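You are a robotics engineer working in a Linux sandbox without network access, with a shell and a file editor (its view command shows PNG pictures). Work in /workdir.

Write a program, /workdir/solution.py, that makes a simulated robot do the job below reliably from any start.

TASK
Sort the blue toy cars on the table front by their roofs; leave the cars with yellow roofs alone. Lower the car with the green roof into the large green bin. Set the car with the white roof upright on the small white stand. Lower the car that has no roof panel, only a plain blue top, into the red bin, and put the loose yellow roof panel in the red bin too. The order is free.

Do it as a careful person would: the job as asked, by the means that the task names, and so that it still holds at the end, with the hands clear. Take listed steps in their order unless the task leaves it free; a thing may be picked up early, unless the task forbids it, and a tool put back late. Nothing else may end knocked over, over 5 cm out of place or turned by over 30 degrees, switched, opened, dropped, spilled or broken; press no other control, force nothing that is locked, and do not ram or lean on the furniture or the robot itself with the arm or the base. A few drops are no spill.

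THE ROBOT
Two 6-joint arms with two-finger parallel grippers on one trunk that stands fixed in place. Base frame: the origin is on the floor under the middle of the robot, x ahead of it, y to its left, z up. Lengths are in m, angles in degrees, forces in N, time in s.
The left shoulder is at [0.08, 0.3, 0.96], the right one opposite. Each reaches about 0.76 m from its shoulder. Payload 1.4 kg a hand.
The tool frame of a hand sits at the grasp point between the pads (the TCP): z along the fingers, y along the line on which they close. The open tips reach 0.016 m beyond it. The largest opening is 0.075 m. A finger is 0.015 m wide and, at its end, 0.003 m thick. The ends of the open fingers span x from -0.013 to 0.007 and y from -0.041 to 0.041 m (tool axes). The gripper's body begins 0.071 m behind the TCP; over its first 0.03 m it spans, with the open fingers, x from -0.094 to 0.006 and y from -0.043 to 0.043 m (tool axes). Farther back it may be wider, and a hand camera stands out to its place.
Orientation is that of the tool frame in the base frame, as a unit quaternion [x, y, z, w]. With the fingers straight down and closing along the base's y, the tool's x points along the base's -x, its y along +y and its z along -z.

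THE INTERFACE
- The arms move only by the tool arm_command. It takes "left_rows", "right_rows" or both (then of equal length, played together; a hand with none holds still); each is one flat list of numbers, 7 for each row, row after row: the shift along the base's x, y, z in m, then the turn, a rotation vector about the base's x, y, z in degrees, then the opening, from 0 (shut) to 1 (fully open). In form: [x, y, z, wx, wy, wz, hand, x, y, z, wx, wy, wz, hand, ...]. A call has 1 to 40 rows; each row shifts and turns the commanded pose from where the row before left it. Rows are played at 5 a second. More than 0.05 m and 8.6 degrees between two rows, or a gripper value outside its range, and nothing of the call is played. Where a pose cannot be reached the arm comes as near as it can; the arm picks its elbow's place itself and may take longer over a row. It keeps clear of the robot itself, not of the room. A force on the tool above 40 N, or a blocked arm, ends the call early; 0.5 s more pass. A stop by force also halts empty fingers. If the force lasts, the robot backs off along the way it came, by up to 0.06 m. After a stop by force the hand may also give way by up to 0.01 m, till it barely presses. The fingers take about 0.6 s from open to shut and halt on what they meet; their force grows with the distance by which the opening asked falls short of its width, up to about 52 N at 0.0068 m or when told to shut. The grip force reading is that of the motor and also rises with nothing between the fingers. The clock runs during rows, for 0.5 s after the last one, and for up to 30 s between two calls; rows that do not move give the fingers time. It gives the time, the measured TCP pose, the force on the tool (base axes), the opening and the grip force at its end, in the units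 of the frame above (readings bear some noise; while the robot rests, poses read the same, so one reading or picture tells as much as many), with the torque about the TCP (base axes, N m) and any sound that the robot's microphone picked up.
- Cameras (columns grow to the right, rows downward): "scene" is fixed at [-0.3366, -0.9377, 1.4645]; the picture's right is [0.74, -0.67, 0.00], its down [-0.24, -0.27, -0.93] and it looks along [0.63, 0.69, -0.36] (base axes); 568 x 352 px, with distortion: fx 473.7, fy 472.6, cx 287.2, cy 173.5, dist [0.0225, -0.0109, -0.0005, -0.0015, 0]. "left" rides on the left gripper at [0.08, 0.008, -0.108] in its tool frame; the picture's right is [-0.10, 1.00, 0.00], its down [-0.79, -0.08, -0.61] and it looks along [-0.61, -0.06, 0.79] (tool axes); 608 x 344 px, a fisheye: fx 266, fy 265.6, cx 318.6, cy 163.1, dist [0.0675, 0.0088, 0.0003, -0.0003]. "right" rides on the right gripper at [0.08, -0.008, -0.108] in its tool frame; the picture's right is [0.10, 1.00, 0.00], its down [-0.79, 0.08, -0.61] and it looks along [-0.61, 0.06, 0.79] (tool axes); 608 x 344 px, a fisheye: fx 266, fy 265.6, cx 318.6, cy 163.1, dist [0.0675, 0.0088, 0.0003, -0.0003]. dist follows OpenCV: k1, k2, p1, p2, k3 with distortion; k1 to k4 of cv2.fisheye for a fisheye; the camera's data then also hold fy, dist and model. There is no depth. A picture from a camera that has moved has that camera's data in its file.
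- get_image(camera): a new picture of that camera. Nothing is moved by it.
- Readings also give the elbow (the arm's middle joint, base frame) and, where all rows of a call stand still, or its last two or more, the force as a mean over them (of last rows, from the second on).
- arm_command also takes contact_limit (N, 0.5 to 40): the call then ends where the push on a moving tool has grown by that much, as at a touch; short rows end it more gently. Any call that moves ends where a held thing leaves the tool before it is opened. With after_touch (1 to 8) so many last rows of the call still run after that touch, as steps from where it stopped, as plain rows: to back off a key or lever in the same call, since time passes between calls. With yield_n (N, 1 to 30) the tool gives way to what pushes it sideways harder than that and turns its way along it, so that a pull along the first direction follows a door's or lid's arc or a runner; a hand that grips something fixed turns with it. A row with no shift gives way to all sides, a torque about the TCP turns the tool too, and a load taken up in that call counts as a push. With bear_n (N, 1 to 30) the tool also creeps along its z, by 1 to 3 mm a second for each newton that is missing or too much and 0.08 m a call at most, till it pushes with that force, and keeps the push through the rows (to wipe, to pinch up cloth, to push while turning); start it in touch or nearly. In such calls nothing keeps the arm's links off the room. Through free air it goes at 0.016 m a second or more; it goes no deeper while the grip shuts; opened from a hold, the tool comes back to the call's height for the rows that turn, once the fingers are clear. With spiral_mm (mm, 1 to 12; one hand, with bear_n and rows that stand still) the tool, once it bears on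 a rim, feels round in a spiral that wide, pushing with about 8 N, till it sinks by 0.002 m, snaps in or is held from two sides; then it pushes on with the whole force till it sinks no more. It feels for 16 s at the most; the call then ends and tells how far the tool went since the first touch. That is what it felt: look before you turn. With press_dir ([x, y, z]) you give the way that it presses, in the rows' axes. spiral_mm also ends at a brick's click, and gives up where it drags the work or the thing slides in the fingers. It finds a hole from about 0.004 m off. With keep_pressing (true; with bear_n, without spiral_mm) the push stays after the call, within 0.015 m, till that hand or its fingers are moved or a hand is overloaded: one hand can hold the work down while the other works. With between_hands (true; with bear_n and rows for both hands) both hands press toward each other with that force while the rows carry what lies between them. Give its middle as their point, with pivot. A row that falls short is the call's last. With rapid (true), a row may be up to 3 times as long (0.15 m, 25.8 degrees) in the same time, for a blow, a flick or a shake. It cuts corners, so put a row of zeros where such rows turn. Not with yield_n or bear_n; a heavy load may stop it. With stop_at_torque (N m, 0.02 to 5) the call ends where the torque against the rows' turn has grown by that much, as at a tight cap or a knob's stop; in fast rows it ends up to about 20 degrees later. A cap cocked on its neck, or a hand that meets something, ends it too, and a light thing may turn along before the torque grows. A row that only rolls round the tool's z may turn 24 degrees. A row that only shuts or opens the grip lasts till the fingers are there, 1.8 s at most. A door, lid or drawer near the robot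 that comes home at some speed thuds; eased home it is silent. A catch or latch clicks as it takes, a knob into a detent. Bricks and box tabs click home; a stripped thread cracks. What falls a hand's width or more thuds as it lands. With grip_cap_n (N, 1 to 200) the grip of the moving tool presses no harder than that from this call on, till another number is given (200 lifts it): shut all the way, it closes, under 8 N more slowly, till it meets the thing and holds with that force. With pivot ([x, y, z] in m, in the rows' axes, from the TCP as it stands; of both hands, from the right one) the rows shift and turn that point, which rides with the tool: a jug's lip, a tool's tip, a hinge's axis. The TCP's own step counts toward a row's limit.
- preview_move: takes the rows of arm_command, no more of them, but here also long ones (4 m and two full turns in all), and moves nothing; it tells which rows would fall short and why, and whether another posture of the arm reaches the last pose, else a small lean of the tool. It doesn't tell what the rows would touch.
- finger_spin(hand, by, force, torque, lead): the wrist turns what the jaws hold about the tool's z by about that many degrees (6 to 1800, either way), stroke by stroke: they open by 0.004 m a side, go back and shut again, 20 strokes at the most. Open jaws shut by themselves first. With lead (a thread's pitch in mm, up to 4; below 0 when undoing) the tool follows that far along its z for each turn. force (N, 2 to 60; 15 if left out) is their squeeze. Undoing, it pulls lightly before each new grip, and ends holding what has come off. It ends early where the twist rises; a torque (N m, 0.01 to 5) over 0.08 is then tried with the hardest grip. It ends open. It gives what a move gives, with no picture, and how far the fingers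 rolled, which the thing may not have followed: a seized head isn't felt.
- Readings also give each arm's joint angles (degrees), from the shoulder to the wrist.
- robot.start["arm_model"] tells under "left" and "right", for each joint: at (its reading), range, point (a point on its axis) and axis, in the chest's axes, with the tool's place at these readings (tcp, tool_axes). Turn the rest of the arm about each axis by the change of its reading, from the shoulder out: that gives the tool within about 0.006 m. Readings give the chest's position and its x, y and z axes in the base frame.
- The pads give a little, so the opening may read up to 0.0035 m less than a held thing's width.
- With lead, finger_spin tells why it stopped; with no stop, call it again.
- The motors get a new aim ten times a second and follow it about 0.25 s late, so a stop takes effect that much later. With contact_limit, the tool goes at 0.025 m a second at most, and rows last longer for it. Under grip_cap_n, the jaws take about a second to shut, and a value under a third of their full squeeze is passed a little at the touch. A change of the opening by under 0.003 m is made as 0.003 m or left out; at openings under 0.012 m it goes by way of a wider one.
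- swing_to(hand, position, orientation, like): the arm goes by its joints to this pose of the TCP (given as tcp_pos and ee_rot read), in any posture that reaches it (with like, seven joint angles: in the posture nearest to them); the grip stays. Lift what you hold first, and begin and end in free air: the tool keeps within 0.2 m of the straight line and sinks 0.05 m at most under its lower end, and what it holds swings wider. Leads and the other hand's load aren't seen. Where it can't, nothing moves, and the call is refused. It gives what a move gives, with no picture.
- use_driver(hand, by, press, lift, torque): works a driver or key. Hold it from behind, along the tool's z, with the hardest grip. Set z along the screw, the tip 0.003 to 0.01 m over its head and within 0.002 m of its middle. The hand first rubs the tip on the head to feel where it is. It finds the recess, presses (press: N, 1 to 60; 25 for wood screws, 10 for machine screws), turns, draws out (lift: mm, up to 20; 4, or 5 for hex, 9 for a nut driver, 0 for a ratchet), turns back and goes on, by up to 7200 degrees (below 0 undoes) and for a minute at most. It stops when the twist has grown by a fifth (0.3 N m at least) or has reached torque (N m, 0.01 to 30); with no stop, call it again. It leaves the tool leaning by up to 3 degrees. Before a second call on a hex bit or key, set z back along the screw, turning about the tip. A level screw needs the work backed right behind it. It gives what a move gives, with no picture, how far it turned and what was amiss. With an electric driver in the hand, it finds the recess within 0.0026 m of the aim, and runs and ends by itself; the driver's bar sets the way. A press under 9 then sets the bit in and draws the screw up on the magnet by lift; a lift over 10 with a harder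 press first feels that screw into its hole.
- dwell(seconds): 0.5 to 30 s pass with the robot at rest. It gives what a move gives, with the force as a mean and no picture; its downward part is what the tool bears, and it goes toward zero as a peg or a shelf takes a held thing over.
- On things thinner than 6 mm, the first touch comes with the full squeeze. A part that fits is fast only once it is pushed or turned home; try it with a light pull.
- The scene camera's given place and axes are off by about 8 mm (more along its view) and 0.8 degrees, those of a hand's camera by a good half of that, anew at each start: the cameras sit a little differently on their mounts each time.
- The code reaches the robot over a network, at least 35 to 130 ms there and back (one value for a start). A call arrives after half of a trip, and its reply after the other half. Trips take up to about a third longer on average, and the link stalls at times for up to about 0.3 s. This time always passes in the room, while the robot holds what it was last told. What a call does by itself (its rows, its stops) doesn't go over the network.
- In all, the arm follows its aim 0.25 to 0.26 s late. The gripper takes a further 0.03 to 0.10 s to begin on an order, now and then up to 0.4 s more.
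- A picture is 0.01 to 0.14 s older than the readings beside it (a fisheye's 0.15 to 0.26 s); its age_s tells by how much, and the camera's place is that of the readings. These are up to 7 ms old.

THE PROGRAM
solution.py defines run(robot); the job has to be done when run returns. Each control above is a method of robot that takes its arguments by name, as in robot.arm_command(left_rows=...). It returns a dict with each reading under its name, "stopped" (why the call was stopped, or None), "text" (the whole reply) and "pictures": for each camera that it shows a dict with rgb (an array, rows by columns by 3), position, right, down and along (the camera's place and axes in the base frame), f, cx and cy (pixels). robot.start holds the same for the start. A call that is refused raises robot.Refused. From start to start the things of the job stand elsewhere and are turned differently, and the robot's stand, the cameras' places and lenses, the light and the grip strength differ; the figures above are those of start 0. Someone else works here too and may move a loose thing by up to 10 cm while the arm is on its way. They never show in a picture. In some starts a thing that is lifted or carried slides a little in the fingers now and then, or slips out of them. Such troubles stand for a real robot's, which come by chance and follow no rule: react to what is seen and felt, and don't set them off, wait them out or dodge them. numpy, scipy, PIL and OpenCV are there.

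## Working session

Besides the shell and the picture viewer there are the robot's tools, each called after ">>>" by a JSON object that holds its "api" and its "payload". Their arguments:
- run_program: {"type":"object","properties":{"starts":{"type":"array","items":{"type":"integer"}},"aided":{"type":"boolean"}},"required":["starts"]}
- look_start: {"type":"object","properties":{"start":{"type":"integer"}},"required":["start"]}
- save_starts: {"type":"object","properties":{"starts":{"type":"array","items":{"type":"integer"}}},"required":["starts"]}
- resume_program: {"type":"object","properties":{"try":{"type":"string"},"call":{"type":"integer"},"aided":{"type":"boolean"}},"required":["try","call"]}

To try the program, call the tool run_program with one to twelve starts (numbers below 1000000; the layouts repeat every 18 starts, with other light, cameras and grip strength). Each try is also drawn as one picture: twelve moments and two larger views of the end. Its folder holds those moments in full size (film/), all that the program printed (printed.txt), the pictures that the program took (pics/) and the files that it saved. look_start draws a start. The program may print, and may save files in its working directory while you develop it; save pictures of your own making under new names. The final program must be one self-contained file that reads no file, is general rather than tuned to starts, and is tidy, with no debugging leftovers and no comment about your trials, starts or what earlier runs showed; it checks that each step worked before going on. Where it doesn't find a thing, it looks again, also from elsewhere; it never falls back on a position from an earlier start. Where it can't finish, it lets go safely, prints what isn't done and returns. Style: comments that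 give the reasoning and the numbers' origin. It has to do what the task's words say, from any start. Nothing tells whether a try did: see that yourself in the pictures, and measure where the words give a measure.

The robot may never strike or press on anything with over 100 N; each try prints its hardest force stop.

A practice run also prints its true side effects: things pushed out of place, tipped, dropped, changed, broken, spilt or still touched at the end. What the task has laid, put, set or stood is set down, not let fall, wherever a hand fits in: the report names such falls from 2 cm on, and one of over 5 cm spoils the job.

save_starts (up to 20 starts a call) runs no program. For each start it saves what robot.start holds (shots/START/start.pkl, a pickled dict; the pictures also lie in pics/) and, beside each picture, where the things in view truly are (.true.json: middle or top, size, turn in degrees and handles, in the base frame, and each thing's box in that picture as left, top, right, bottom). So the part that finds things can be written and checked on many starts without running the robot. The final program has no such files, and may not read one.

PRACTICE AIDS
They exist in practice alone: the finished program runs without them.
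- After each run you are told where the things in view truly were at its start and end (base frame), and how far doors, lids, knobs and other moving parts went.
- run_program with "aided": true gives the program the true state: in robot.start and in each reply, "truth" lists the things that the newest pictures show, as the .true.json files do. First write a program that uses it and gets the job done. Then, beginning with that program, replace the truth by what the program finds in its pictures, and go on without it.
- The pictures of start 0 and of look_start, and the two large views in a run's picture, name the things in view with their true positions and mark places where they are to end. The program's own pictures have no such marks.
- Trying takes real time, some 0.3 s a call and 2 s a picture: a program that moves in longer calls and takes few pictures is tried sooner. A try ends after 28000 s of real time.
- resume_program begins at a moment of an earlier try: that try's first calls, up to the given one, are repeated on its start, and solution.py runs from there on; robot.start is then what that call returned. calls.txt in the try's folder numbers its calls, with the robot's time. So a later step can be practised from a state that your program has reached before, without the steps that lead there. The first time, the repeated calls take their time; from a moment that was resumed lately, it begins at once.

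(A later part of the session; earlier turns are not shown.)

>>> {"api": "run_program", "payload": {"starts": [55,56,57,58,59,60,61,62,63,64,66,67], "aided": true}}

```text
start 55: the program ran to its end; ended at 523 s after 316 calls; force stops 0; side effects: none; picture: runs/026_start55/film.png
truly, at the start (base frame, m): toy car middle [0.575, -0.095, 0.885], turned -90.0 degrees; good parts bin middle [0.604, -0.255, 0.912], turned 90.0 degrees; toy car middle [0.575, -0.42, 0.885], turned -90.0 degrees; car stand top [0.787, 0.042, 0.888], turned -35.0 degrees; toy car middle [0.561, 0.118, 0.888], turned -24.0 degrees; reject bin middle [0.682, 0.392, 0.912], turned 44.0 degrees; car roof middle [0.588, 0.06, 0.853], turned -90.0 degrees; rear right wheel middle [0.548, 0.179, 0.867], turned to -4.7 degrees (shut 0.0, open 360.0); roof screw middle [0.572, 0.142, 0.914], turned -24.0 degrees; front right wheel middle [0.507, 0.088, 0.873], turned to -0.7 degrees (shut 0.0, open 360.0); bonnet screw middle [0.548, 0.089, 0.899], turned -24.0 degrees; rear left wheel middle [0.615, 0.149, 0.867], turned to -0.9 degrees (shut 0.0, open 360.0); front left wheel middle [0.526, -0.457, 0.867], turned to 0.0 degrees (shut 0.0, open 360.0); front left wheel middle [0.574, 0.058, 0.873], turned to 11.6 degrees (shut 0.0, open 360.0); bonnet screw middle [0.542, -0.095, 0.893], turned -90.0 degrees; car roof middle [0.592, -0.42, 0.911], turned -90.0 degrees
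truly, at the end (base frame, m): toy car middle [0.599, -0.267, 0.889], turned -88.0 degrees; good parts bin middle [0.604, -0.255, 0.912], turned 90.0 degrees; toy car middle [0.79, 0.041, 0.915], turned -35.0 degrees; car stand top [0.787, 0.042, 0.888], turned -35.0 degrees; toy car middle [0.675, 0.415, 0.889], turned -135.0 degrees; reject bin middle [0.679, 0.395, 0.912], turned 44.0 degrees; car roof middle [0.734, 0.355, 0.857], turned -37.0 degrees; car roof middle [0.616, -0.266, 0.915], turned -88.0 degrees
truly, parts that move: rear right wheel turns from 0 (shut) to 360 (open) degrees: -4.7 at the start, -55.6 to 0 on the way, -1.9 at the end; front right wheel turns from 0 (shut) to 360 (open) degrees: -0.7 at the start, -23 to 24.5 on the way, -8.2 at the end; rear left wheel turns from 0 (shut) to 360 (open) degrees: -0.9 at the start, -37 to 0.3 on the way, 0.3 at the end; front left wheel turns from 0 (shut) to 360 (open) degrees: 0 at the start, 0 to 0 on the way, 0 at the end; front left wheel turns from 0 (shut) to 360 (open) degrees: 11.6 at the start, 11.6 to 11.6 on the way, 11.6 at the end; front left wheel turns from 0 (shut) to 360 (open) degrees: 0 at the start, -42.6 to 55 on the way, 55 at the end; rear right wheel turns from 0 (shut) to 360 (open) degrees: 0 at the start, 0 to 0 on the way, 0 at the end; rear right wheel turns from 0 (shut) to 360 (open) degrees: -4.7 at the start, -4.7 to -4.7 on the way, -4.7 at the end
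the fingers have too little of the car with no roof panel
the fingers have too little of the car with no roof panel
Done: the car with the green roof has been set down in its place, the green bin
Done: the loose yellow roof panel has been set down in its place, the red bin
Done: the car with no roof panel has been set down in its place, the red bin
Done: the car with the white roof has been set down in its place, the white stand

start 56: the program ran to its end; ended at 303 s after 187 calls; force stops 0; side effects: none; picture: runs/026_start56/film.png
truly, at the start (base frame, m): toy car middle [0.475, -0.095, 0.885], turned -90.0 degrees; good parts bin middle [0.505, -0.25, 0.912], turned -90.0 degrees; toy car middle [0.475, -0.42, 0.885], turned -90.0 degrees; car stand top [0.687, 0.042, 0.888], turned -35.0 degrees; toy car middle [0.49, 0.113, 0.885], turned -82.0 degrees; reject bin middle [0.498, 0.354, 0.912], turned 15.0 degrees; car roof middle [0.488, 0.06, 0.853], turned -88.0 degrees; front left wheel middle [0.426, -0.457, 0.867], turned to 0.0 degrees (shut 0.0, open 360.0); front right wheel middle [0.436, 0.142, 0.867], turned to -69.4 degrees (shut 0.0, open 360.0); car roof middle [0.492, -0.42, 0.911], turned -90.0 degrees; front left wheel middle [0.447, 0.069, 0.867], turned to -69.5 degrees (shut 0.0, open 360.0); rear left wheel middle [0.526, -0.457, 0.867], turned to 0.0 degrees (shut 0.0, open 360.0); front left wheel middle [0.473, 0.575, 0.878], turned to 0.1 degrees (shut 0.0, open 360.0); rear left wheel middle [0.546, 0.083, 0.867], turned to -118.0 degrees (shut 0.0, open 360.0); bonnet screw middle [0.485, 0.612, 0.907], turned -90.0 degrees; car roof middle [0.532, 0.611, 0.933], turned -90.0 degrees
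truly, at the end (base frame, m): toy car middle [0.509, -0.254, 0.889], turned -97.0 degrees; good parts bin middle [0.505, -0.25, 0.912], turned -90.0 degrees; toy car middle [0.687, 0.039, 0.915], turned -36.0 degrees; car stand top [0.687, 0.042, 0.888], turned -35.0 degrees; toy car middle [0.505, 0.371, 0.889], turned 10.0 degrees; reject bin middle [0.498, 0.354, 0.912], turned 15.0 degrees; front left wheel middle [0.456, -0.284, 0.871], turned to 0.9 degrees (shut 0.0, open 360.0); car roof middle [0.526, -0.256, 0.915], turned -97.0 degrees; rear left wheel middle [0.555, -0.297, 0.871], turned to 0.1 degrees (shut 0.0, open 360.0); spare screw middle [0.62, -0.376, 0.858], turned 10.0 degrees; car roof middle [0.532, 0.611, 0.933], turned -90.0 degrees
truly, parts that move: front left wheel turns from 0 (shut) to 360 (open) degrees: 0 at the start, 0 to 0 on the way, 0 at the end; front right wheel turns from 0 (shut) to 360 (open) degrees: -69.4 at the start, -69.7 to 0.2 on the way, -2.8 at the end; front left wheel turns from 0 (shut) to 360 (open) degrees: -69.5 at the start, -69.6 to -69.5 on the way, -69.6 at the end; rear left wheel turns from 0 (shut) to 360 (open) degrees: 0 at the start, 0 to 0 on the way, 0 at the end; front left wheel turns from 0 (shut) to 360 (open) degrees: 0.1 at the start, 0.1 to 0.1 on the way, 0.1 at the end; rear left wheel turns from 0 (shut) to 360 (open) degrees: -118 at the start, -118 to -118 on the way, -118 at the end; rear left wheel turns from 0 (shut) to 360 (open) degrees: 0 at the start, -130.1 to 0.1 on the way, 0.1 at the end; front left wheel turns from 0 (shut) to 360 (open) degrees: 0 at the start, 0 to 0.4 on the way, 0.4 at the end
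Done: the car with the green roof has been set down in its place, the green bin
Done: the loose yellow roof panel has been set down in its place, the red bin
Done: the car with no roof panel has been set down in its place, the red bin
Done: the car with the white roof has been set down in its place, the white stand

start 57: the program ran to its end; ended at 288 s after 180 calls; force stops 0; side effects: none; picture: runs/026_start57/film.png
truly, at the start (base frame, m): toy car middle [0.475, -0.095, 0.885], turned -90.0 degrees; good parts bin middle [0.505, -0.25, 0.912], turned -90.0 degrees; toy car middle [0.475, -0.42, 0.885], turned -90.0 degrees; car stand top [0.687, 0.042, 0.888], turned -35.0 degrees; toy car middle [0.47, 0.161, 0.885], turned -43.0 degrees; reject bin middle [0.512, 0.415, 0.912], turned -150.0 degrees; car roof middle [0.488, 0.06, 0.853], turned -90.0 degrees; front right wheel middle [0.41, 0.151, 0.867], turned to 0.3 degrees (shut 0.0, open 360.0); rear right wheel middle [0.478, 0.223, 0.867], turned to 0.3 degrees (shut 0.0, open 360.0); front left wheel middle [0.426, -0.457, 0.867], turned to 0.0 degrees (shut 0.0, open 360.0); car roof middle [0.492, -0.42, 0.911], turned -90.0 degrees; front left wheel middle [0.463, 0.1, 0.867], turned to 0.3 degrees (shut 0.0, open 360.0); rear left wheel middle [0.532, 0.173, 0.867], turned to 0.3 degrees (shut 0.0, open 360.0); rear left wheel middle [0.526, -0.457, 0.867], turned to 0.0 degrees (shut 0.0, open 360.0); front left wheel middle [0.473, 0.575, 0.878], turned to 0.1 degrees (shut 0.0, open 360.0); car roof middle [0.532, 0.611, 0.933], turned -90.0 degrees
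truly, at the end (base frame, m): toy car middle [0.509, -0.245, 0.889], turned -81.0 degrees; good parts bin middle [0.505, -0.25, 0.912], turned -90.0 degrees; toy car middle [0.687, 0.039, 0.915], turned -36.0 degrees; toy car middle [0.526, 0.407, 0.889], turned -146.0 degrees; reject bin middle [0.512, 0.415, 0.912], turned -150.0 degrees; car roof middle [0.526, -0.242, 0.915], turned -81.0 degrees; bonnet screw middle [0.507, 0.435, 0.897], turned -146.0 degrees; car roof middle [0.532, 0.611, 0.933], turned -90.0 degrees
truly, parts that move: front right wheel turns from 0 (shut) to 360 (open) degrees: 0.3 at the start, -2.9 to 4.3 on the way, -2.9 at the end; rear right wheel turns from 0 (shut) to 360 (open) degrees: 0.3 at the start, -12.1 to 0.3 on the way, -2.9 at the end; front left wheel turns from 0 (shut) to 360 (open) degrees: 0 at the start, 0 to 0 on the way, 0 at the end; front left wheel turns from 0 (shut) to 360 (open) degrees: 0.3 at the start, 0.3 to 0.3 on the way, 0.3 at the end; rear left wheel turns from 0 (shut) to 360 (open) degrees: 0.3 at the start, 0.3 to 0.3 on the way, 0.3 at the end; rear left wheel turns from 0 (shut) to 360 (open) degrees: 0 at the start, 0 to 0 on the way, 0 at the end; front left wheel turns from 0 (shut) to 360 (open) degrees: 0.1 at the start, 0.1 to 0.1 on the way, 0.1 at the end; front left wheel turns from 0 (shut) to 360 (open) degrees: 0 at the start, 0 to 0.9 on the way, 0.9 at the end
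Done: the car with the green roof has been set down in its place, the green bin
Done: the loose yellow roof panel has been set down in its place, the red bin
Done: the car with no roof panel has been set down in its place, the red bin
Done: the car with the white roof has been set down in its place, the white stand

start 58: the program ran to its end; ended at 343 s after 222 calls; force stops 0; side effects: none; picture: runs/026_start58/film.png
truly, at the start (base frame, m): toy car middle [0.475, -0.095, 0.885], turned -90.0 degrees; good parts bin middle [0.505, -0.25, 0.912], turned -90.0 degrees; toy car middle [0.475, -0.42, 0.885], turned -90.0 degrees; car stand top [0.687, 0.042, 0.888], turned -35.0 degrees; toy car middle [0.481, 0.142, 0.885], turned 5.0 degrees; reject bin middle [0.474, 0.431, 0.912], turned 1.0 degrees; car roof middle [0.488, 0.06, 0.853], turned -90.0 degrees; rear right wheel middle [0.44, 0.189, 0.867], turned to 0.4 degrees (shut 0.0, open 360.0); front left wheel middle [0.426, -0.457, 0.867], turned to 0.0 degrees (shut 0.0, open 360.0); rear left wheel middle [0.513, 0.196, 0.867], turned to 0.4 degrees (shut 0.0, open 360.0); car roof middle [0.492, -0.42, 0.911], turned -90.0 degrees; front right wheel middle [0.449, 0.089, 0.867], turned to 0.4 degrees (shut 0.0, open 360.0); rear left wheel middle [0.526, -0.457, 0.867], turned to 0.0 degrees (shut 0.0, open 360.0); front left wheel middle [0.522, 0.096, 0.867], turned to 0.4 degrees (shut 0.0, open 360.0); car roof middle [0.532, 0.611, 0.933], turned -90.0 degrees; toy car middle [0.519, 0.612, 0.904], turned -90.0 degrees
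truly, at the end (base frame, m): toy car middle [0.505, -0.245, 0.889], turned -83.0 degrees; good parts bin middle [0.505, -0.25, 0.912], turned -90.0 degrees; toy car middle [0.454, -0.063, 0.885], turned -93.0 degrees; car stand top [0.687, 0.042, 0.888], turned -35.0 degrees; toy car middle [0.48, 0.42, 0.889], turned 172.0 degrees; reject bin middle [0.477, 0.431, 0.912], turned 1.0 degrees; car roof middle [0.532, 0.611, 0.933], turned -90.0 degrees; toy car middle [0.519, 0.612, 0.904], turned -90.0 degrees; rear left wheel middle [0.572, 0.574, 0.894], turned to 0.1 degrees (shut 0.0, open 360.0); car roof middle [0.504, 0.749, 0.933], turned -91.0 degrees; front left wheel middle [0.635, 0.575, 0.905], turned to 0.3 degrees (shut 0.0, open 360.0); toy car middle [0.491, 0.749, 0.904], turned -91.0 degrees; rear left wheel middle [0.543, 0.712, 0.894], turned to 0.2 degrees (shut 0.0, open 360.0); front left wheel middle [0.606, 0.711, 0.905], turned to 0.4 degrees (shut 0.0, open 360.0); toy car middle [0.68, 0.611, 0.93], turned -90.0 degrees; car roof middle [0.693, 0.611, 0.959], turned -90.0 degrees
truly, parts that move: rear right wheel turns from 0 (shut) to 360 (open) degrees: 0.4 at the start, -5.3 to 22.4 on the way, -5.3 at the end; front left wheel turns from 0 (shut) to 360 (open) degrees: 0 at the start, 0 to 0 on the way, 0 at the end; rear left wheel turns from 0 (shut) to 360 (open) degrees: 0.4 at the start, 0.4 to 0.4 on the way, 0.4 at the end; front right wheel turns from 0 (shut) to 360 (open) degrees: 0.4 at the start, -3.5 to 28.3 on the way, -3.5 at the end; rear left wheel turns from 0 (shut) to 360 (open) degrees: 0 at the start, 0 to 0 on the way, 0 at the end; front left wheel turns from 0 (shut) to 360 (open) degrees: 0.4 at the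 start, 0.4 to 0.7 on the way, 0.7 at the end; front left wheel turns from 0 (shut) to 360 (open) degrees: 0 at the start, 0 to 0 on the way, 0 at the end; front right wheel turns from 0 (shut) to 360 (open) degrees: 0.4 at the start, 0.4 to 0.5 on the way, 0.5 at the end
there is no clear way for the left arm
there is no clear way for the left arm
there is no clear way for the left arm
there is no clear way for the left arm
there is no clear way for the left arm
there is no clear way for the left arm
there is no clear way for the left arm
there is no clear way for the left arm
there is no clear way for the left arm
there is no clear way for the left arm
there is no clear way for the left arm
Done: the car with the green roof has been set down in its place, the green bin
Done: the loose yellow roof panel has been set down in its place, the red bin
Done: the car with no roof panel has been set down in its place, the red bin
NOT done: the car with the white roof has not been brought to the white stand

start 59: the program ran to its end; ended at 301 s after 181 calls; force stops 0; side effects: none; picture: runs/026_start59/film.png
truly, at the start (base frame, m): toy car middle [0.475, -0.095, 0.885], turned -90.0 degrees; good parts bin middle [0.505, -0.25, 0.912], turned -90.0 degrees; toy car middle [0.475, -0.42, 0.885], turned -90.0 degrees; car stand top [0.687, 0.042, 0.888], turned -35.0 degrees; toy car middle [0.53, 0.109, 0.885], turned 67.0 degrees; reject bin middle [0.543, 0.399, 0.912], turned -170.0 degrees; car roof middle [0.491, 0.057, 0.853], turned -92.0 degrees; front left wheel middle [0.426, -0.457, 0.867], turned to 0.0 degrees (shut 0.0, open 360.0); car roof middle [0.492, -0.42, 0.911], turned -90.0 degrees; rear right wheel middle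 [0.469, 0.096, 0.867], turned to 154.0 degrees (shut 0.0, open 360.0); rear left wheel middle [0.526, -0.457, 0.867], turned to 0.0 degrees (shut 0.0, open 360.0); front left wheel middle [0.473, 0.575, 0.878], turned to 0.1 degrees (shut 0.0, open 360.0); front right wheel middle [0.561, 0.056, 0.867], turned to 210.2 degrees (shut 0.0, open 360.0); car roof middle [0.532, 0.611, 0.933], turned -90.0 degrees; toy car middle [0.519, 0.612, 0.904], turned -90.0 degrees; rear left wheel middle [0.572, 0.574, 0.894], turned to 0.1 degrees (shut 0.0, open 360.0)
truly, at the end (base frame, m): toy car middle [0.508, -0.253, 0.889], turned -98.0 degrees; good parts bin middle [0.505, -0.25, 0.912], turned -90.0 degrees; toy car middle [0.686, 0.039, 0.915], turned -36.0 degrees; car stand top [0.687, 0.042, 0.888], turned -35.0 degrees; reject bin middle [0.543, 0.399, 0.912], turned -170.0 degrees; front left wheel middle [0.455, -0.283, 0.871], turned to 2.1 degrees (shut 0.0, open 360.0); car roof middle [0.526, -0.255, 0.915], turned -98.0 degrees; rear left wheel middle [0.554, -0.296, 0.871], turned to 0.5 degrees (shut 0.0, open 360.0); front left wheel middle [0.473, 0.575, 0.878], turned to 0.1 degrees (shut 0.0, open 360.0); car roof middle [0.532, 0.611, 0.933], turned -90.0 degrees
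truly, parts that move: front left wheel turns from 0 (shut) to 360 (open) degrees: 0 at the start, 0 to 0 on the way, 0 at the end; rear right wheel turns from 0 (shut) to 360 (open) degrees: 154 at the start, -9.6 to 166.2 on the way, 161.3 at the end; rear left wheel turns from 0 (shut) to 360 (open) degrees: 0 at the start, 0 to 0 on the way, 0 at the end; front left wheel turns from 0 (shut) to 360 (open) degrees: 0.1 at the start, 0.1 to 0.1 on the way, 0.1 at the end; front right wheel turns from 0 (shut) to 360 (open) degrees: 210.2 at the start, -0.4 to 254.2 on the way, 254.2 at the end; rear left wheel turns from 0 (shut) to 360 (open) degrees: 0.1 at the start, 0.1 to 0.1 on the way, 0.1 at the end; rear left wheel turns from 0 (shut) to 360 (open) degrees: 0 at the start, 0 to 191.1 on the way, 0.5 at the end; front left wheel turns from 0 (shut) to 360 (open) degrees: 0 at the start, 0 to 0 on the way, 0 at the end
Done: the car with the green roof has been set down in its place, the green bin
Done: the loose yellow roof panel has been set down in its place, the red bin
Done: the car with no roof panel has been set down in its place, the red bin
Done: the car with the white roof has been set down in its place, the white stand

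start 60: the program ran to its end; ended at 293 s after 174 calls; force stops 0; side effects: none; picture: runs/026_start60/film.png
truly, at the start (base frame, m): toy car middle [0.425, -0.095, 0.885], turned -90.0 degrees; good parts bin middle [0.455, -0.25, 0.912], turned -90.0 degrees; toy car middle [0.425, -0.42, 0.885], turned -90.0 degrees; car stand top [0.637, 0.042, 0.888], turned -35.0 degrees; toy car middle [0.415, 0.104, 0.888], turned -25.0 degrees; reject bin middle [0.529, 0.346, 0.912], turned 69.0 degrees; car roof middle [0.437, 0.06, 0.853], turned -90.0 degrees; front left wheel middle [0.376, -0.457, 0.867], turned to 0.0 degrees (shut 0.0, open 360.0); rear right wheel middle [0.403, 0.165, 0.867], turned to 2.9 degrees (shut 0.0, open 360.0); car roof middle [0.442, -0.42, 0.911], turned -90.0 degrees; roof screw middle [0.426, 0.128, 0.914], turned -25.0 degrees; front right wheel middle [0.361, 0.075, 0.873], turned to 0.1 degrees (shut 0.0, open 360.0); rear left wheel middle [0.47, 0.134, 0.867], turned to -0.1 degrees (shut 0.0, open 360.0); rear left wheel middle [0.476, -0.457, 0.867], turned to 0.0 degrees (shut 0.0, open 360.0); front left wheel middle [0.427, 0.043, 0.873], turned to 6.9 degrees (shut 0.0, open 360.0); front left wheel middle [0.423, 0.575, 0.878], turned to 0.1 degrees (shut 0.0, open 360.0)
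truly, at the end (base frame, m): toy car middle [0.46, -0.255, 0.889], turned -98.0 degrees; good parts bin middle [0.455, -0.25, 0.912], turned -90.0 degrees; toy car middle [0.637, 0.041, 0.915], turned -35.0 degrees; car stand top [0.637, 0.042, 0.888], turned -35.0 degrees; toy car middle [0.511, 0.346, 0.889], turned -105.0 degrees; reject bin middle [0.529, 0.346, 0.912], turned 69.0 degrees; front left wheel middle [0.406, -0.284, 0.871], turned to 0.5 degrees (shut 0.0, open 360.0); car roof middle [0.477, -0.258, 0.915], turned -98.0 degrees; rear left wheel middle [0.505, -0.299, 0.871], turned to -0.0 degrees (shut 0.0, open 360.0); front left wheel middle [0.423, 0.575, 0.878], turned to 0.1 degrees (shut 0.0, open 360.0); spare screw middle [0.57, -0.376, 0.858], turned 10.0 degrees; car roof middle [0.482, 0.611, 0.933], turned -90.0 degrees; spare screw middle [0.58, -0.388, 0.859], turned -55.0 degrees; direction switch middle [0.666, -0.415, 1.039], slid to -0.005 (shut -0.005, open 0.005); spare screw middle [0.589, -0.375, 0.858], turned -70.0 degrees; spare screw middle [0.58, -0.406, 0.858], turned -130.0 degrees
truly, parts that move: front left wheel turns from 0 (shut) to 360 (open) degrees: 0 at the start, 0 to 0 on the way, 0 at the end; rear right wheel turns from 0 (shut) to 360 (open) degrees: 2.9 at the start, -10.8 to 2.9 on the way, -1.5 at the end; front right wheel turns from 0 (shut) to 360 (open) degrees: 0.1 at the start, -1.5 to 83.8 on the way, -1.5 at the end; rear left wheel turns from 0 (shut) to 360 (open) degrees: -0.1 at the start, -0.1 to -0.1 on the way, -0.1 at the end; rear left wheel turns from 0 (shut) to 360 (open) degrees: 0 at the start, 0 to 0 on the way, 0 at the end; front left wheel turns from 0 (shut) to 360 (open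) degrees: 6.9 at the start, 6.9 to 6.9 on the way, 6.9 at the end; front left wheel turns from 0 (shut) to 360 (open) degrees: 0.1 at the start, 0.1 to 0.1 on the way, 0.1 at the end; front left wheel turns from 0 (shut) to 360 (open) degrees: 0 at the start, -0.6 to 55.5 on the way, 55.5 at the end
Done: the car with the green roof has been set down in its place, the green bin
Done: the loose yellow roof panel has been set down in its place, the red bin
Done: the car with no roof panel has been set down in its place, the red bin
Done: the car with the white roof has been set down in its place, the white stand

start 61: the program ran to its end; ended at 336 s after 207 calls; force stops 0; side effects: none; picture: runs/026_start61/film.png
truly, at the start (base frame, m): toy car middle [0.475, -0.045, 0.885], turned -90.0 degrees; good parts bin middle [0.505, -0.2, 0.912], turned -90.0 degrees; toy car middle [0.475, -0.37, 0.885], turned -90.0 degrees; car stand top [0.687, 0.092, 0.888], turned -35.0 degrees; toy car middle [0.414, 0.157, 0.885], turned 116.0 degrees; reject bin middle [0.527, 0.476, 0.912], turned -97.0 degrees; car roof middle [0.487, 0.108, 0.853], turned -88.0 degrees; front left wheel middle [0.442, 0.211, 0.867], turned to -281.5 degrees (shut 0.0, open 360.0); front left wheel middle [0.426, -0.407, 0.867], turned to 0.0 degrees (shut 0.0, open 360.0); bonnet screw middle [0.444, 0.171, 0.893], turned 116.0 degrees; front right wheel middle [0.426, -0.333, 0.867], turned to 0.0 degrees (shut 0.0, open 360.0); rear left wheel middle [0.352, 0.167, 0.867], turned to -270.3 degrees (shut 0.0, open 360.0); roof screw middle [0.393, 0.146, 0.912], turned 116.0 degrees; front right wheel middle [0.475, 0.145, 0.867], turned to -255.5 degrees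 (shut 0.0, open 360.0); rear right wheel middle [0.385, 0.101, 0.867], turned to -304.7 degrees (shut 0.0, open 360.0); car roof middle [0.492, -0.37, 0.911], turned -90.0 degrees
truly, at the end (base frame, m): toy car middle [0.504, -0.204, 0.889], turned -97.0 degrees; good parts bin middle [0.505, -0.2, 0.912], turned -90.0 degrees; toy car middle [0.688, 0.091, 0.915], turned -35.0 degrees; car stand top [0.687, 0.092, 0.888], turned -35.0 degrees; reject bin middle [0.527, 0.476, 0.912], turned -97.0 degrees; front left wheel middle [0.451, -0.235, 0.871], turned to 3.9 degrees (shut 0.0, open 360.0); car roof middle [0.521, -0.206, 0.915], turned -97.0 degrees; rear left wheel middle [0.55, -0.247, 0.871], turned to -1.4 degrees (shut 0.0, open 360.0); spare screw middle [0.62, -0.326, 0.858], turned 10.0 degrees
truly, parts that move: front left wheel turns from 0 (shut) to 360 (open) degrees: -281.5 at the start, -281.5 to -281.5 on the way, -281.5 at the end; front left wheel turns from 0 (shut) to 360 (open) degrees: 0 at the start, 0 to 0 on the way, 0 at the end; front right wheel turns from 0 (shut) to 360 (open) degrees: 0 at the start, 0 to 0 on the way, 0 at the end; rear left wheel turns from 0 (shut) to 360 (open) degrees: -270.3 at the start, -270.3 to 0.3 on the way, -1.4 at the end; front right wheel turns from 0 (shut) to 360 (open) degrees: -255.5 at the start, -255.5 to -255.5 on the way, -255.5 at the end; rear right wheel turns from 0 (shut) to 360 (open) degrees: -304.7 at the start, -314.7 to 0 on the way, -314.7 at the end; front right wheel turns from 0 (shut) to 360 (open) degrees: 0 at the start, -255.5 to 17.5 on the way, -4.3 at the end; rear left wheel turns from 0 (shut) to 360 (open) degrees: 0 at the start, 0 to 0 on the way, 0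 at the end
Done: the car with the green roof has been set down in its place, the green bin
Done: the loose yellow roof panel has been set down in its place, the red bin
Done: the car with no roof panel has been set down in its place, the red bin
Done: the car with the white roof has been set down in its place, the white stand

start 62: the program ran to its end; ended at 263 s after 147 calls; force stops 0; side effects: none; picture: runs/026_start62/film.png
truly, at the start (base frame, m): toy car middle [0.475, -0.145, 0.885], turned -90.0 degrees; good parts bin middle [0.505, -0.3, 0.912], turned -90.0 degrees; toy car middle [0.475, -0.47, 0.885], turned -90.0 degrees; car stand top [0.687, -0.008, 0.888], turned -35.0 degrees; toy car middle [0.483, 0.137, 0.885], turned -92.0 degrees; reject bin middle [0.472, 0.352, 0.912], turned -13.0 degrees; car roof middle [0.488, 0.01, 0.853], turned -90.0 degrees; front left wheel middle [0.426, -0.182, 0.867], turned to 0.0 degrees (shut 0.0, open 360.0); car roof middle [0.492, -0.145, 0.911], turned -90.0 degrees; car roof middle [0.492, -0.47, 0.911], turned -90.0 degrees; rear right wheel middle [0.526, -0.108, 0.867], turned to 0.0 degrees (shut 0.0, open 360.0); front right wheel middle [0.426, -0.108, 0.867], turned to 0.0 degrees (shut 0.0, open 360.0); parts tray middle [0.632, -0.45, 0.862], turned -92.0 degrees; rear left wheel middle [0.526, -0.507, 0.867], turned to 0.0 degrees (shut 0.0, open 360.0); front left wheel middle [0.426, -0.507, 0.867], turned to 0.0 degrees (shut 0.0, open 360.0); start button middle [0.719, -0.285, 0.887], slid to -0.0 (shut 0.0, open 0.003)
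truly, at the end (base frame, m): toy car middle [0.507, -0.294, 0.889], turned -81.0 degrees; good parts bin middle [0.505, -0.3, 0.912], turned -90.0 degrees; toy car middle [0.686, -0.011, 0.915], turned -35.0 degrees; toy car middle [0.475, 0.337, 0.889], turned 173.0 degrees; reject bin middle [0.472, 0.352, 0.912], turned -12.0 degrees; car roof middle [0.524, -0.291, 0.915], turned -81.0 degrees; rear right wheel middle [0.505, 0.281, 0.871], turned to -8.2 degrees (shut 0.0, open 360.0); front right wheel middle [0.518, 0.381, 0.871], turned to 0.1 degrees (shut 0.0, open 360.0); toy car middle [0.519, 0.562, 0.904], turned -90.0 degrees
truly, parts that move: front left wheel turns from 0 (shut) to 360 (open) degrees: 0 at the start, 0 to 0 on the way, 0 at the end; rear right wheel turns from 0 (shut) to 360 (open) degrees: 0 at the start, -8.2 to 0.3 on the way, -8.2 at the end; front right wheel turns from 0 (shut) to 360 (open) degrees: 0 at the start, -3.7 to 0.1 on the way, 0.1 at the end; rear left wheel turns from 0 (shut) to 360 (open) degrees: 0 at the start, -21.6 to 0.6 on the way, -0 at the end; front left wheel turns from 0 (shut) to 360 (open) degrees: 0 at the start, 0 to 0.1 on the way, 0.1 at the end; start button slides from 0 (shut) to 3 (open) mm: -0 at the start, -0 to -0 on the way, -0 at the end; front right wheel turns from 0 (shut) to 360 (open) degrees: 0.3 at the start, -0.4 to 0.3 on the way, -0.4 at the end; front right wheel turns from 0 (shut) to 360 (open) degrees: 0 at the start, 0 to 0 on the way, 0 at the end
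Done: the car with the green roof has been set down in its place, the green bin
Done: the loose yellow roof panel has been set down in its place, the red bin
Done: the car with no roof panel has been set down in its place, the red bin
Done: the car with the white roof has been set down in its place, the white stand

start 63: the program ran to its end; ended at 443 s after 236 calls; force stops 0; side effects: none; picture: runs/026_start63/film.png
truly, at the start (base frame, m): toy car middle [0.425, -0.095, 0.885], turned -90.0 degrees; good parts bin middle [0.49, -0.243, 0.912], turned 85.0 degrees; toy car middle [0.425, -0.42, 0.885], turned -90.0 degrees; car stand top [0.637, 0.042, 0.888], turned -35.0 degrees; toy car middle [0.441, 0.133, 0.885], turned 81.0 degrees; reject bin middle [0.482, 0.4, 0.912], turned 163.0 degrees; car roof middle [0.438, 0.06, 0.853], turned -90.0 degrees; front right wheel middle [0.376, -0.383, 0.867], turned to 0.0 degrees (shut 0.0, open 360.0); front left wheel middle [0.376, -0.457, 0.867], turned to 0.0 degrees (shut 0.0, open 360.0); car roof middle [0.442, -0.42, 0.911], turned -90.0 degrees; rear left wheel middle [0.476, -0.457, 0.867], turned to 0.0 degrees (shut 0.0, open 360.0); front left wheel middle [0.376, -0.132, 0.867], turned to 0.0 degrees (shut 0.0, open 360.0); spare screw middle [0.57, -0.376, 0.858], turned 10.0 degrees; spare screw middle [0.58, -0.388, 0.859], turned -55.0 degrees; spare screw middle [0.58, -0.406, 0.858], turned -130.0 degrees; parts tray middle [0.582, -0.4, 0.862], turned -92.0 degrees
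truly, at the end (base frame, m): toy car middle [0.493, -0.248, 0.889], turned -102.0 degrees; good parts bin middle [0.49, -0.243, 0.912], turned 85.0 degrees; toy car middle [0.638, 0.044, 0.915], turned -35.0 degrees; car stand top [0.637, 0.042, 0.888], turned -35.0 degrees; reject bin middle [0.482, 0.4, 0.912], turned 163.0 degrees; car roof middle [0.51, -0.252, 0.915], turned -102.0 degrees; rear left wheel middle [0.535, -0.295, 0.871], turned to -192.1 degrees (shut 0.0, open 360.0); front left wheel middle [0.423, 0.575, 0.878], turned to 0.1 degrees (shut 0.0, open 360.0); spare screw middle [0.57, -0.376, 0.858], turned 10.0 degrees; spare screw middle [0.58, -0.388, 0.859], turned -55.0 degrees; direction switch middle [0.666, -0.415, 1.039], slid to -0.005 (shut -0.005, open 0.005); spare screw middle [0.589, -0.375, 0.858], turned -70.0 degrees; spare screw middle [0.58, -0.406, 0.858], turned -130.0 degrees; parts tray middle [0.582, -0.4, 0.862], turned -92.0 degrees; car roof middle [0.482, 0.611, 0.933], turned -90.0 degrees; spare screw middle [0.594, -0.388, 0.858], turned 15.0 degrees
truly, parts that move: front right wheel turns from 0 (shut) to 360 (open) degrees: 0 at the start, -1 to 117.1 on the way, 3.1 at the end; front left wheel turns from 0 (shut) to 360 (open) degrees: 0 at the start, 0 to 0 on the way, 0 at the end; rear left wheel turns from 0 (shut) to 360 (open) degrees: 0 at the start, -192.1 to 2.8 on the way, -192.1 at the end; front left wheel turns from 0 (shut) to 360 (open) degrees: 0 at the start, 0 to 0 on the way, 0 at the end; rear right wheel turns from 0 (shut) to 360 (open) degrees: 0.3 at the start, -219.8 to 15.6 on the way, -3 at the end; rear left wheel turns from 0 (shut) to 360 (open) degrees: 0.3 at the start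, 0.3 to 0.3 on the way, 0.3 at the end; rear left wheel turns from 0 (shut) to 360 (open) degrees: 0 at the start, 0 to 0 on the way, 0 at the end; front left wheel turns from 0 (shut) to 360 (open) degrees: 0.1 at the start, 0.1 to 0.1 on the way, 0.1 at the end
the right arm was stopped: stopped in row 5 (right hand): the held thing left the tool; the commanded pose is now the measured one
the right arm was stopped: stopped in row 5 (right hand): the held thing left the tool; the commanded pose is now the measured one
the right arm was stopped: stopped in row 5 (right hand): the held thing left the tool; the commanded pose is now the measured one
Done: the car with the green roof has been set down in its place, the green bin
Done: the loose yellow roof panel has been set down in its place, the red bin
Done: the car with no roof panel has been set down in its place, the red bin
Done: the car with the white roof has been set down in its place, the white stand

start 64: the program ran to its end; ended at 535 s after 436 calls; force stops 0; side effects: none; picture: runs/026_start64/film.png
truly, at the start (base frame, m): toy car middle [0.475, -0.095, 0.885], turned -90.0 degrees; good parts bin middle [0.505, -0.25, 0.912], turned -90.0 degrees; toy car middle [0.475, -0.42, 0.885], turned -90.0 degrees; car stand top [0.687, 0.042, 0.888], turned -35.0 degrees; toy car middle [0.479, 0.158, 0.885], turned 54.0 degrees; reject bin middle [0.593, 0.416, 0.912], turned -69.0 degrees; car roof middle [0.486, 0.058, 0.853], turned -90.0 degrees; rear right wheel middle [0.416, 0.158, 0.867], turned to -20.0 degrees (shut 0.0, open 360.0); front left wheel middle [0.426, -0.457, 0.867], turned to 0.0 degrees (shut 0.0, open 360.0); car roof middle [0.492, -0.42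, 0.911], turned -90.0 degrees; front right wheel middle [0.498, 0.1, 0.867], turned to -24.7 degrees (shut 0.0, open 360.0); rear left wheel middle [0.526, -0.457, 0.867], turned to 0.0 degrees (shut 0.0, open 360.0); front left wheel middle [0.473, 0.575, 0.878], turned to 0.1 degrees (shut 0.0, open 360.0); bonnet screw middle [0.485, 0.612, 0.907], turned -90.0 degrees; car roof middle [0.532, 0.611, 0.933], turned -90.0 degrees; toy car middle [0.519, 0.612, 0.904], turned -90.0 degrees
truly, at the end (base frame, m): toy car middle [0.509, -0.244, 0.889], turned -82.0 degrees; good parts bin middle [0.505, -0.25, 0.912], turned -90.0 degrees; toy car middle [0.688, 0.042, 0.915], turned -36.0 degrees; car stand top [0.687, 0.042, 0.888], turned -35.0 degrees; toy car middle [0.605, 0.418, 0.889], turned 118.0 degrees; reject bin middle [0.593, 0.416, 0.912], turned -69.0 degrees; car roof middle [0.527, -0.242, 0.915], turned -82.0 degrees; front left wheel middle [0.473, 0.575, 0.878], turned to 0.1 degrees (shut 0.0, open 360.0); spare screw middle [0.62, -0.376, 0.858], turned 10.0 degrees; car roof middle [0.532, 0.611, 0.933], turned -90.0 degrees
truly, parts that move: rear right wheel turns from 0 (shut) to 360 (open) degrees: -20 at the start, -20 to 0 on the way, -10 at the end; front left wheel turns from 0 (shut) to 360 (open) degrees: 0 at the start, 0 to 0 on the way, 0 at the end; front right wheel turns from 0 (shut) to 360 (open) degrees: -24.7 at the start, -24.7 to 4.9 on the way, -7.2 at the end; rear left wheel turns from 0 (shut) to 360 (open) degrees: 0 at the start, -9.4 to 23 on the way, 0 at the end; front left wheel turns from 0 (shut) to 360 (open) degrees: 0.1 at the start, 0.1 to 0.1 on the way, 0.1 at the end; front left wheel turns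 from 0 (shut) to 360 (open) degrees: 0 at the start, 0 to 0 on the way, 0 at the end; front right wheel turns from 0 (shut) to 360 (open) degrees: 0 at the start, 0 to 0 on the way, 0 at the end; front right wheel turns from 0 (shut) to 360 (open) degrees: -24.7 at the start, -24.7 to -24.7 on the way, -24.7 at the end
the left hand did not get into place
the left hand did not get into place
the left hand did not get into place
Done: the car with the green roof has been set down in its place, the green bin
Done: the loose yellow roof panel has been set down in its place, the red bin
Done: the car with no roof panel has been set down in its place, the red bin
Done: the car with the white roof has been set down in its place, the white stand

start 66: the program ran to its end; ended at 362 s after 219 calls; force stops 0; side effects: none; picture: runs/026_start66/film.png
truly, at the start (base frame, m): toy car middle [0.475, -0.095, 0.885], turned -90.0 degrees; good parts bin middle [0.551, -0.239, 0.912], turned -89.0 degrees; toy car middle [0.475, -0.42, 0.885], turned -90.0 degrees; car stand top [0.687, 0.042, 0.888], turned -35.0 degrees; toy car middle [0.498, 0.143, 0.888], turned 32.0 degrees; reject bin middle [0.507, 0.371, 0.912], turned -93.0 degrees; car roof middle [0.488, 0.06, 0.853], turned -89.0 degrees; rear right wheel middle [0.441, 0.165, 0.867], turned to -0.6 degrees (shut 0.0, open 360.0); roof screw middle [0.485, 0.165, 0.914], turned 32.0 degrees; rear left wheel middle [0.503, 0.205, 0.867], turned to -5.4 degrees (shut 0.0, open 360.0); front right wheel middle [0.426, -0.383, 0.867], turned to 0.0 degrees (shut 0.0, open 360.0); front right wheel middle [0.494, 0.081, 0.873], turned to 11.6 degrees (shut 0.0, open 360.0); front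 left wheel middle [0.556, 0.12, 0.873], turned to -0.8 degrees (shut 0.0, open 360.0); front left wheel middle [0.426, -0.132, 0.867], turned to 0.0 degrees (shut 0.0, open 360.0); car roof middle [0.492, -0.42, 0.911], turned -90.0 degrees; rear right wheel middle [0.526, -0.383, 0.867], turned to 0.0 degrees (shut 0.0, open 360.0)
truly, at the end (base frame, m): toy car middle [0.553, -0.241, 0.889], turned -102.0 degrees; good parts bin middle [0.529, -0.252, 0.912], turned -90.0 degrees; toy car middle [0.688, 0.04, 0.915], turned -37.0 degrees; car stand top [0.687, 0.042, 0.888], turned -35.0 degrees; toy car middle [0.495, 0.373, 0.889], turned 77.0 degrees; reject bin middle [0.507, 0.372, 0.912], turned -93.0 degrees; rear right wheel middle [0.437, 0.349, 0.871], turned to 10.7 degrees (shut 0.0, open 360.0); front left wheel middle [0.497, -0.266, 0.871], turned to 5.1 degrees (shut 0.0, open 360.0); car roof middle [0.57, -0.244, 0.915], turned -102.0 degrees; rear left wheel middle [0.595, -0.287, 0.871], turned to -3.2 degrees (shut 0.0, open 360.0); front left wheel middle [0.473, 0.575, 0.878], turned to 0.1 degrees (shut 0.0, open 360.0); rear right wheel middle [0.61, -0.215, 0.871], turned to -2.5 degrees (shut 0.0, open 360.0)
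truly, parts that move: rear right wheel turns from 0 (shut) to 360 (open) degrees: -0.6 at the start, -0.6 to -0.6 on the way, -0.6 at the end; rear left wheel turns from 0 (shut) to 360 (open) degrees: -5.4 at the start, -5.5 to 41 on the way, -3.2 at the end; front right wheel turns from 0 (shut) to 360 (open) degrees: 0 at the start, 0 to 0.5 on the way, 0.5 at the end; front right wheel turns from 0 (shut) to 360 (open) degrees: 11.6 at the start, 11.6 to 11.6 on the way, 11.6 at the end; front left wheel turns from 0 (shut) to 360 (open) degrees: -0.8 at the start, -0.8 to -0.8 on the way, -0.8 at the end; front left wheel turns from 0 (shut) to 360 (open) degrees: 0 at the start, 0 to 0 on the way, 0 at the end; rear right wheel turns from 0 (shut) to 360 (open) degrees: 0 at the start, 0 to 0 on the way, 0 at the end; front left wheel turns from 0 (shut) to 360 (open) degrees: 0 at the start, -0.8 to 25.7 on the way, 22.6 at the end
the left arm was stopped: stopped in row 5 (left hand): the held thing left the tool; the commanded pose is now the measured one
Done: the car with the green roof has been set down in its place, the green bin
Done: the loose yellow roof panel has been set down in its place, the red bin
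Done: the car with no roof panel has been set down in its place, the red bin
Done: the car with the white roof has been set down in its place, the white stand

start 67: the program ran to its end; ended at 304 s after 183 calls; force stops 0; side effects: none; picture: runs/026_start67/film.png
truly, at the start (base frame, m): toy car middle [0.475, -0.145, 0.885], turned -90.0 degrees; good parts bin middle [0.505, -0.3, 0.912], turned -90.0 degrees; toy car middle [0.475, -0.47, 0.885], turned -90.0 degrees; car stand top [0.687, -0.008, 0.888], turned -35.0 degrees; toy car middle [0.468, 0.162, 0.885], turned -65.0 degrees; reject bin middle [0.505, 0.394, 0.912], turned 110.0 degrees; car roof middle [0.488, 0.01, 0.853], turned -90.0 degrees; front right wheel middle [0.408, 0.175, 0.867], turned to 0.3 degrees (shut 0.0, open 360.0); front left wheel middle [0.426, -0.182, 0.867], turned to 0.0 degrees (shut 0.0, open 360.0); roof screw middle [0.499, -0.145, 0.912], turned -90.0 degrees; car roof middle [0.492, -0.145, 0.911], turned -90.0 degrees; bonnet screw middle [0.442, -0.145, 0.893], turned -90.0 degrees; car roof middle [0.492, -0.47, 0.911], turned -90.0 degrees; rear right wheel middle [0.526, -0.108, 0.867], turned to 0.0 degrees (shut 0.0, open 360.0); front left wheel middle [0.439, 0.108, 0.867], turned to 0.3 degrees (shut 0.0, open 360.0); rear right wheel middle [0.499, 0.217, 0.867], turned to 0.3 degrees (shut 0.0, open 360.0)
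truly, at the end (base frame, m): toy car middle [0.511, -0.304, 0.889], turned -97.0 degrees; good parts bin middle [0.505, -0.3, 0.912], turned -90.0 degrees; toy car middle [0.689, -0.009, 0.915], turned -36.0 degrees; reject bin middle [0.505, 0.394, 0.912], turned 110.0 degrees; front left wheel middle [0.457, -0.335, 0.871], turned to 2.0 degrees (shut 0.0, open 360.0); car roof middle [0.528, -0.307, 0.915], turned -97.0 degrees; car roof middle [0.532, 0.561, 0.933], turned -90.0 degrees; toy car middle [0.519, 0.562, 0.904], turned -90.0 degrees
truly, parts that move: front right wheel turns from 0 (shut) to 360 (open) degrees: 0.3 at the start, -579.2 to 0.3 on the way, -2.1 at the end; front left wheel turns from 0 (shut) to 360 (open) degrees: 0 at the start, -0.5 to 0 on the way, -0.5 at the end; rear right wheel turns from 0 (shut) to 360 (open) degrees: 0 at the start, 0 to 0 on the way, 0 at the end; front left wheel turns from 0 (shut) to 360 (open) degrees: 0.3 at the start, 0.3 to 0.9 on the way, 0.9 at the end; rear right wheel turns from 0 (shut) to 360 (open) degrees: 0.3 at the start, 0.3 to 0.3 on the way, 0.3 at the end; front left wheel turns from 0 (shut) to 360 (open) degrees: 0 at the start, -542.2 to 2 on the way, 2 at the end; rear right wheel turns from 0 (shut) to 360 (open) degrees: 0 at the start, -648.7 to 0.3 on the way, -1.5 at the end; rear left wheel turns from 0 (shut) to 360 (open) degrees: 0 at the start, -589.6 to 0.8 on the way, -589.6 at the end
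the left arm was stopped: stopped in row 8 (left hand): the held thing left the tool; the commanded pose is now the measured one
Done: the car with the green roof has been set down in its place, the green bin
Done: the loose yellow roof panel has been set down in its place, the red bin
Done: the car with no roof panel has been set down in its place, the red bin
Done: the car with the white roof has been set down in its place, the white stand
```

```bash
cd /workdir && export OMP_NUM_THREADS=1; grep -n -B14 -m1 "no clear" runs/026_start58/trace.txt | cut -c1-120; echo; grep -B9 "TROUBLE" runs/026_start64/trace.txt | cut -c1-120; for s in 63 66 67; do echo == $s; grep -E "TROUBLE|TAKE|SET_DOWN|plan" runs/026_start$s/trace.txt | cut -c1-75; done
```

```text
63-clear 5 6 plan white right cost 146 width 57 lean 72  -> 
64-clear 58 11 plan white left cost 25 width 57 lean 18 bench -> 
65-clear 31 52 plan white right cost 0 width 57 lean 19  -> bench
66-TAKE white
67-  look#49 call 150 r tcp [ 0.486 -0.422  0.962] w 74.8 gbin white
68-  look#50 call 157 r tcp [ 0.489 -0.423  0.924] w 74.8 gbin white
69-  look#51 call 162 r tcp [ 0.492 -0.424  0.941] w 55.6 gbin white
70-SET_DOWN white
71-  look#52 call 166 r tcp [ 0.465 -0.068  0.939] w 55.6 gbin white
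72-  look#53 call 169 r tcp [ 0.465 -0.067  0.918] w 55.6 gbin white
73-  look#54 call 172 r tcp [ 0.461 -0.067  0.952] w 74.7 gbin white
74-clear 57 11 plan white left cost 26 width 57 lean 25  -> 
75-  look#55 call 175 r tcp [0.18  0.161 1.147] w 74.7 rbin plain
76-TAKE white
77:TROUBLE there is no clear way for the left arm

  look#40 call 147 r tcp [ 0.432 -0.109  1.007] w 67.6 gbin green plain
clear 42 14 plan plain left cost 12 width 52 lean 32  -> 
TAKE plain
  look#41 call 151 l tcp [ 0.469 -0.074  0.963] w 74.7 gbin plain stand
  look#42 call 159 l tcp [ 0.469 -0.073  0.922] w 74.7 gbin plain stand
  look#43 call 167 l tcp [ 0.468 -0.073  0.918] w 74.7 gbin plain stand
  look#44 call 175 l tcp [ 0.468 -0.073  0.919] w 74.7 gbin plain stand
  look#45 call 183 l tcp [ 0.468 -0.072  0.918] w 74.7 gbin plain stand
  look#46 call 191 l tcp [ 0.468 -0.072  0.915] w 74.7 gbin plain stand
TROUBLE the left hand did not get into place
--
  look#48 call 196 r tcp [ 0.435 -0.108  1.008] w 67.6 gbin green plain
clear 42 14 plan plain left cost 12 width 52 lean 32  -> 
TAKE plain
  look#49 call 201 l tcp [ 0.468 -0.076  0.964] w 74.7 gbin plain stand
  look#50 call 209 l tcp [ 0.471 -0.071  0.924] w 74.7 gbin plain stand
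  look#51 call 217 l tcp [ 0.47  -0.072  0.921] w 74.7 gbin plain stand
  look#52 call 225 l tcp [ 0.469 -0.073  0.92 ] w 74.7 gbin plain stand
  look#53 call 233 l tcp [ 0.469 -0.072  0.916] w 74.7 gbin plain stand
  look#54 call 241 l tcp [ 0.469 -0.072  0.918] w 74.7 gbin plain stand
TROUBLE the left hand did not get into place
--
  look#56 call 246 r tcp [ 0.434 -0.108  1.004] w 67.6 gbin green plain
clear 41 15 plan plain left cost 12 width 52 lean 32  -> 
TAKE plain
  look#57 call 250 l tcp [ 0.468 -0.075  0.963] w 74.7 gbin plain stand
  look#58 call 258 l tcp [ 0.468 -0.074  0.924] w 74.7 gbin plain stand
  look#59 call 266 l tcp [ 0.468 -0.073  0.92 ] w 74.7 gbin plain stand
  look#60 call 274 l tcp [ 0.468 -0.072  0.919] w 74.7 gbin plain stand
  look#61 call 282 l tcp [ 0.468 -0.073  0.921] w 74.7 gbin plain stand
  look#62 call 290 l tcp [ 0.468 -0.072  0.919] w 74.7 gbin plain stand
TROUBLE the left hand did not get into place
== 63
clear 12 10 plan green right cost 11 width 57 lean 13  -> 
TAKE green
TROUBLE the right arm was stopped: stopped in row 5 (right hand): the held 
clear 8 10 plan green right cost 34 width 57 lean 15  -> 
TAKE green
SET_DOWN green
TROUBLE the right arm was stopped: stopped in row 5 (right hand): the held 
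clear 10 10 plan green right cost 19 width 57 lean 21  -> 
TAKE green
TROUBLE the right arm was stopped: stopped in row 5 (right hand): the held 
clear 10 10 plan green right cost 13 width 57 lean 15  -> 
TAKE green
SET_DOWN green
clear 39 13 plan plain left cost 4 width 52 lean 26 bench -> 
clear 44 38 plan plain left cost 2 width 52 lean 31  -> bench
TAKE plain
SET_DOWN plain
clear 43 15 plan panel left cost 3 width 45 lean 23  -> 
TAKE panel
SET_DOWN panel
clear 40 12 plan plain left cost 8 width 52 lean 31  -> 
TAKE plain
SET_DOWN plain
clear 30 35 plan white right cost 5 width 57 lean 59  -> 
TAKE white
SET_DOWN white
== 66
clear 14 10 plan green right cost 10 width 57 lean 34  -> 
TAKE green
SET_DOWN green
clear 48 13 plan plain left cost 3 width 52 lean 30 bench -> 
clear 14 52 plan plain left cost 2 width 52 lean 29  -> bench
TAKE plain
TROUBLE the left arm was stopped: stopped in row 5 (left hand): the held th
clear 46 12 plan plain left cost 4 width 52 lean 35 bench -> 
clear 16 49 plan plain left cost 1 width 52 lean 34  -> bench
TAKE plain
SET_DOWN plain
clear 36 16 plan panel left cost 1 width 45 lean 15  -> 
TAKE panel
SET_DOWN panel
clear 48 13 plan plain left cost 16 width 52 lean 30  -> 
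TAKE plain
SET_DOWN plain
clear 10 30 plan white right cost 21 width 57 lean 69  -> 
TAKE white
SET_DOWN white
== 67
clear 24 10 plan green right cost 8 width 57 lean 19  -> 
TAKE green
SET_DOWN green
clear 14 15 plan panel left cost 3 width 45 lean 20  -> 
TAKE panel
SET_DOWN panel
clear 67 14 plan plain left cost 9 width 52 lean 12  -> 
TAKE plain
SET_DOWN plain
TROUBLE the left arm was stopped: stopped in row 8 (left hand): the held th
clear 68 9 plan plain left cost 31 width 52 lean 42  -> 
TAKE plain
SET_DOWN plain
clear 16 30 plan white right cost 7 width 57 lean 66  -> 
TAKE white
SET_DOWN white
```

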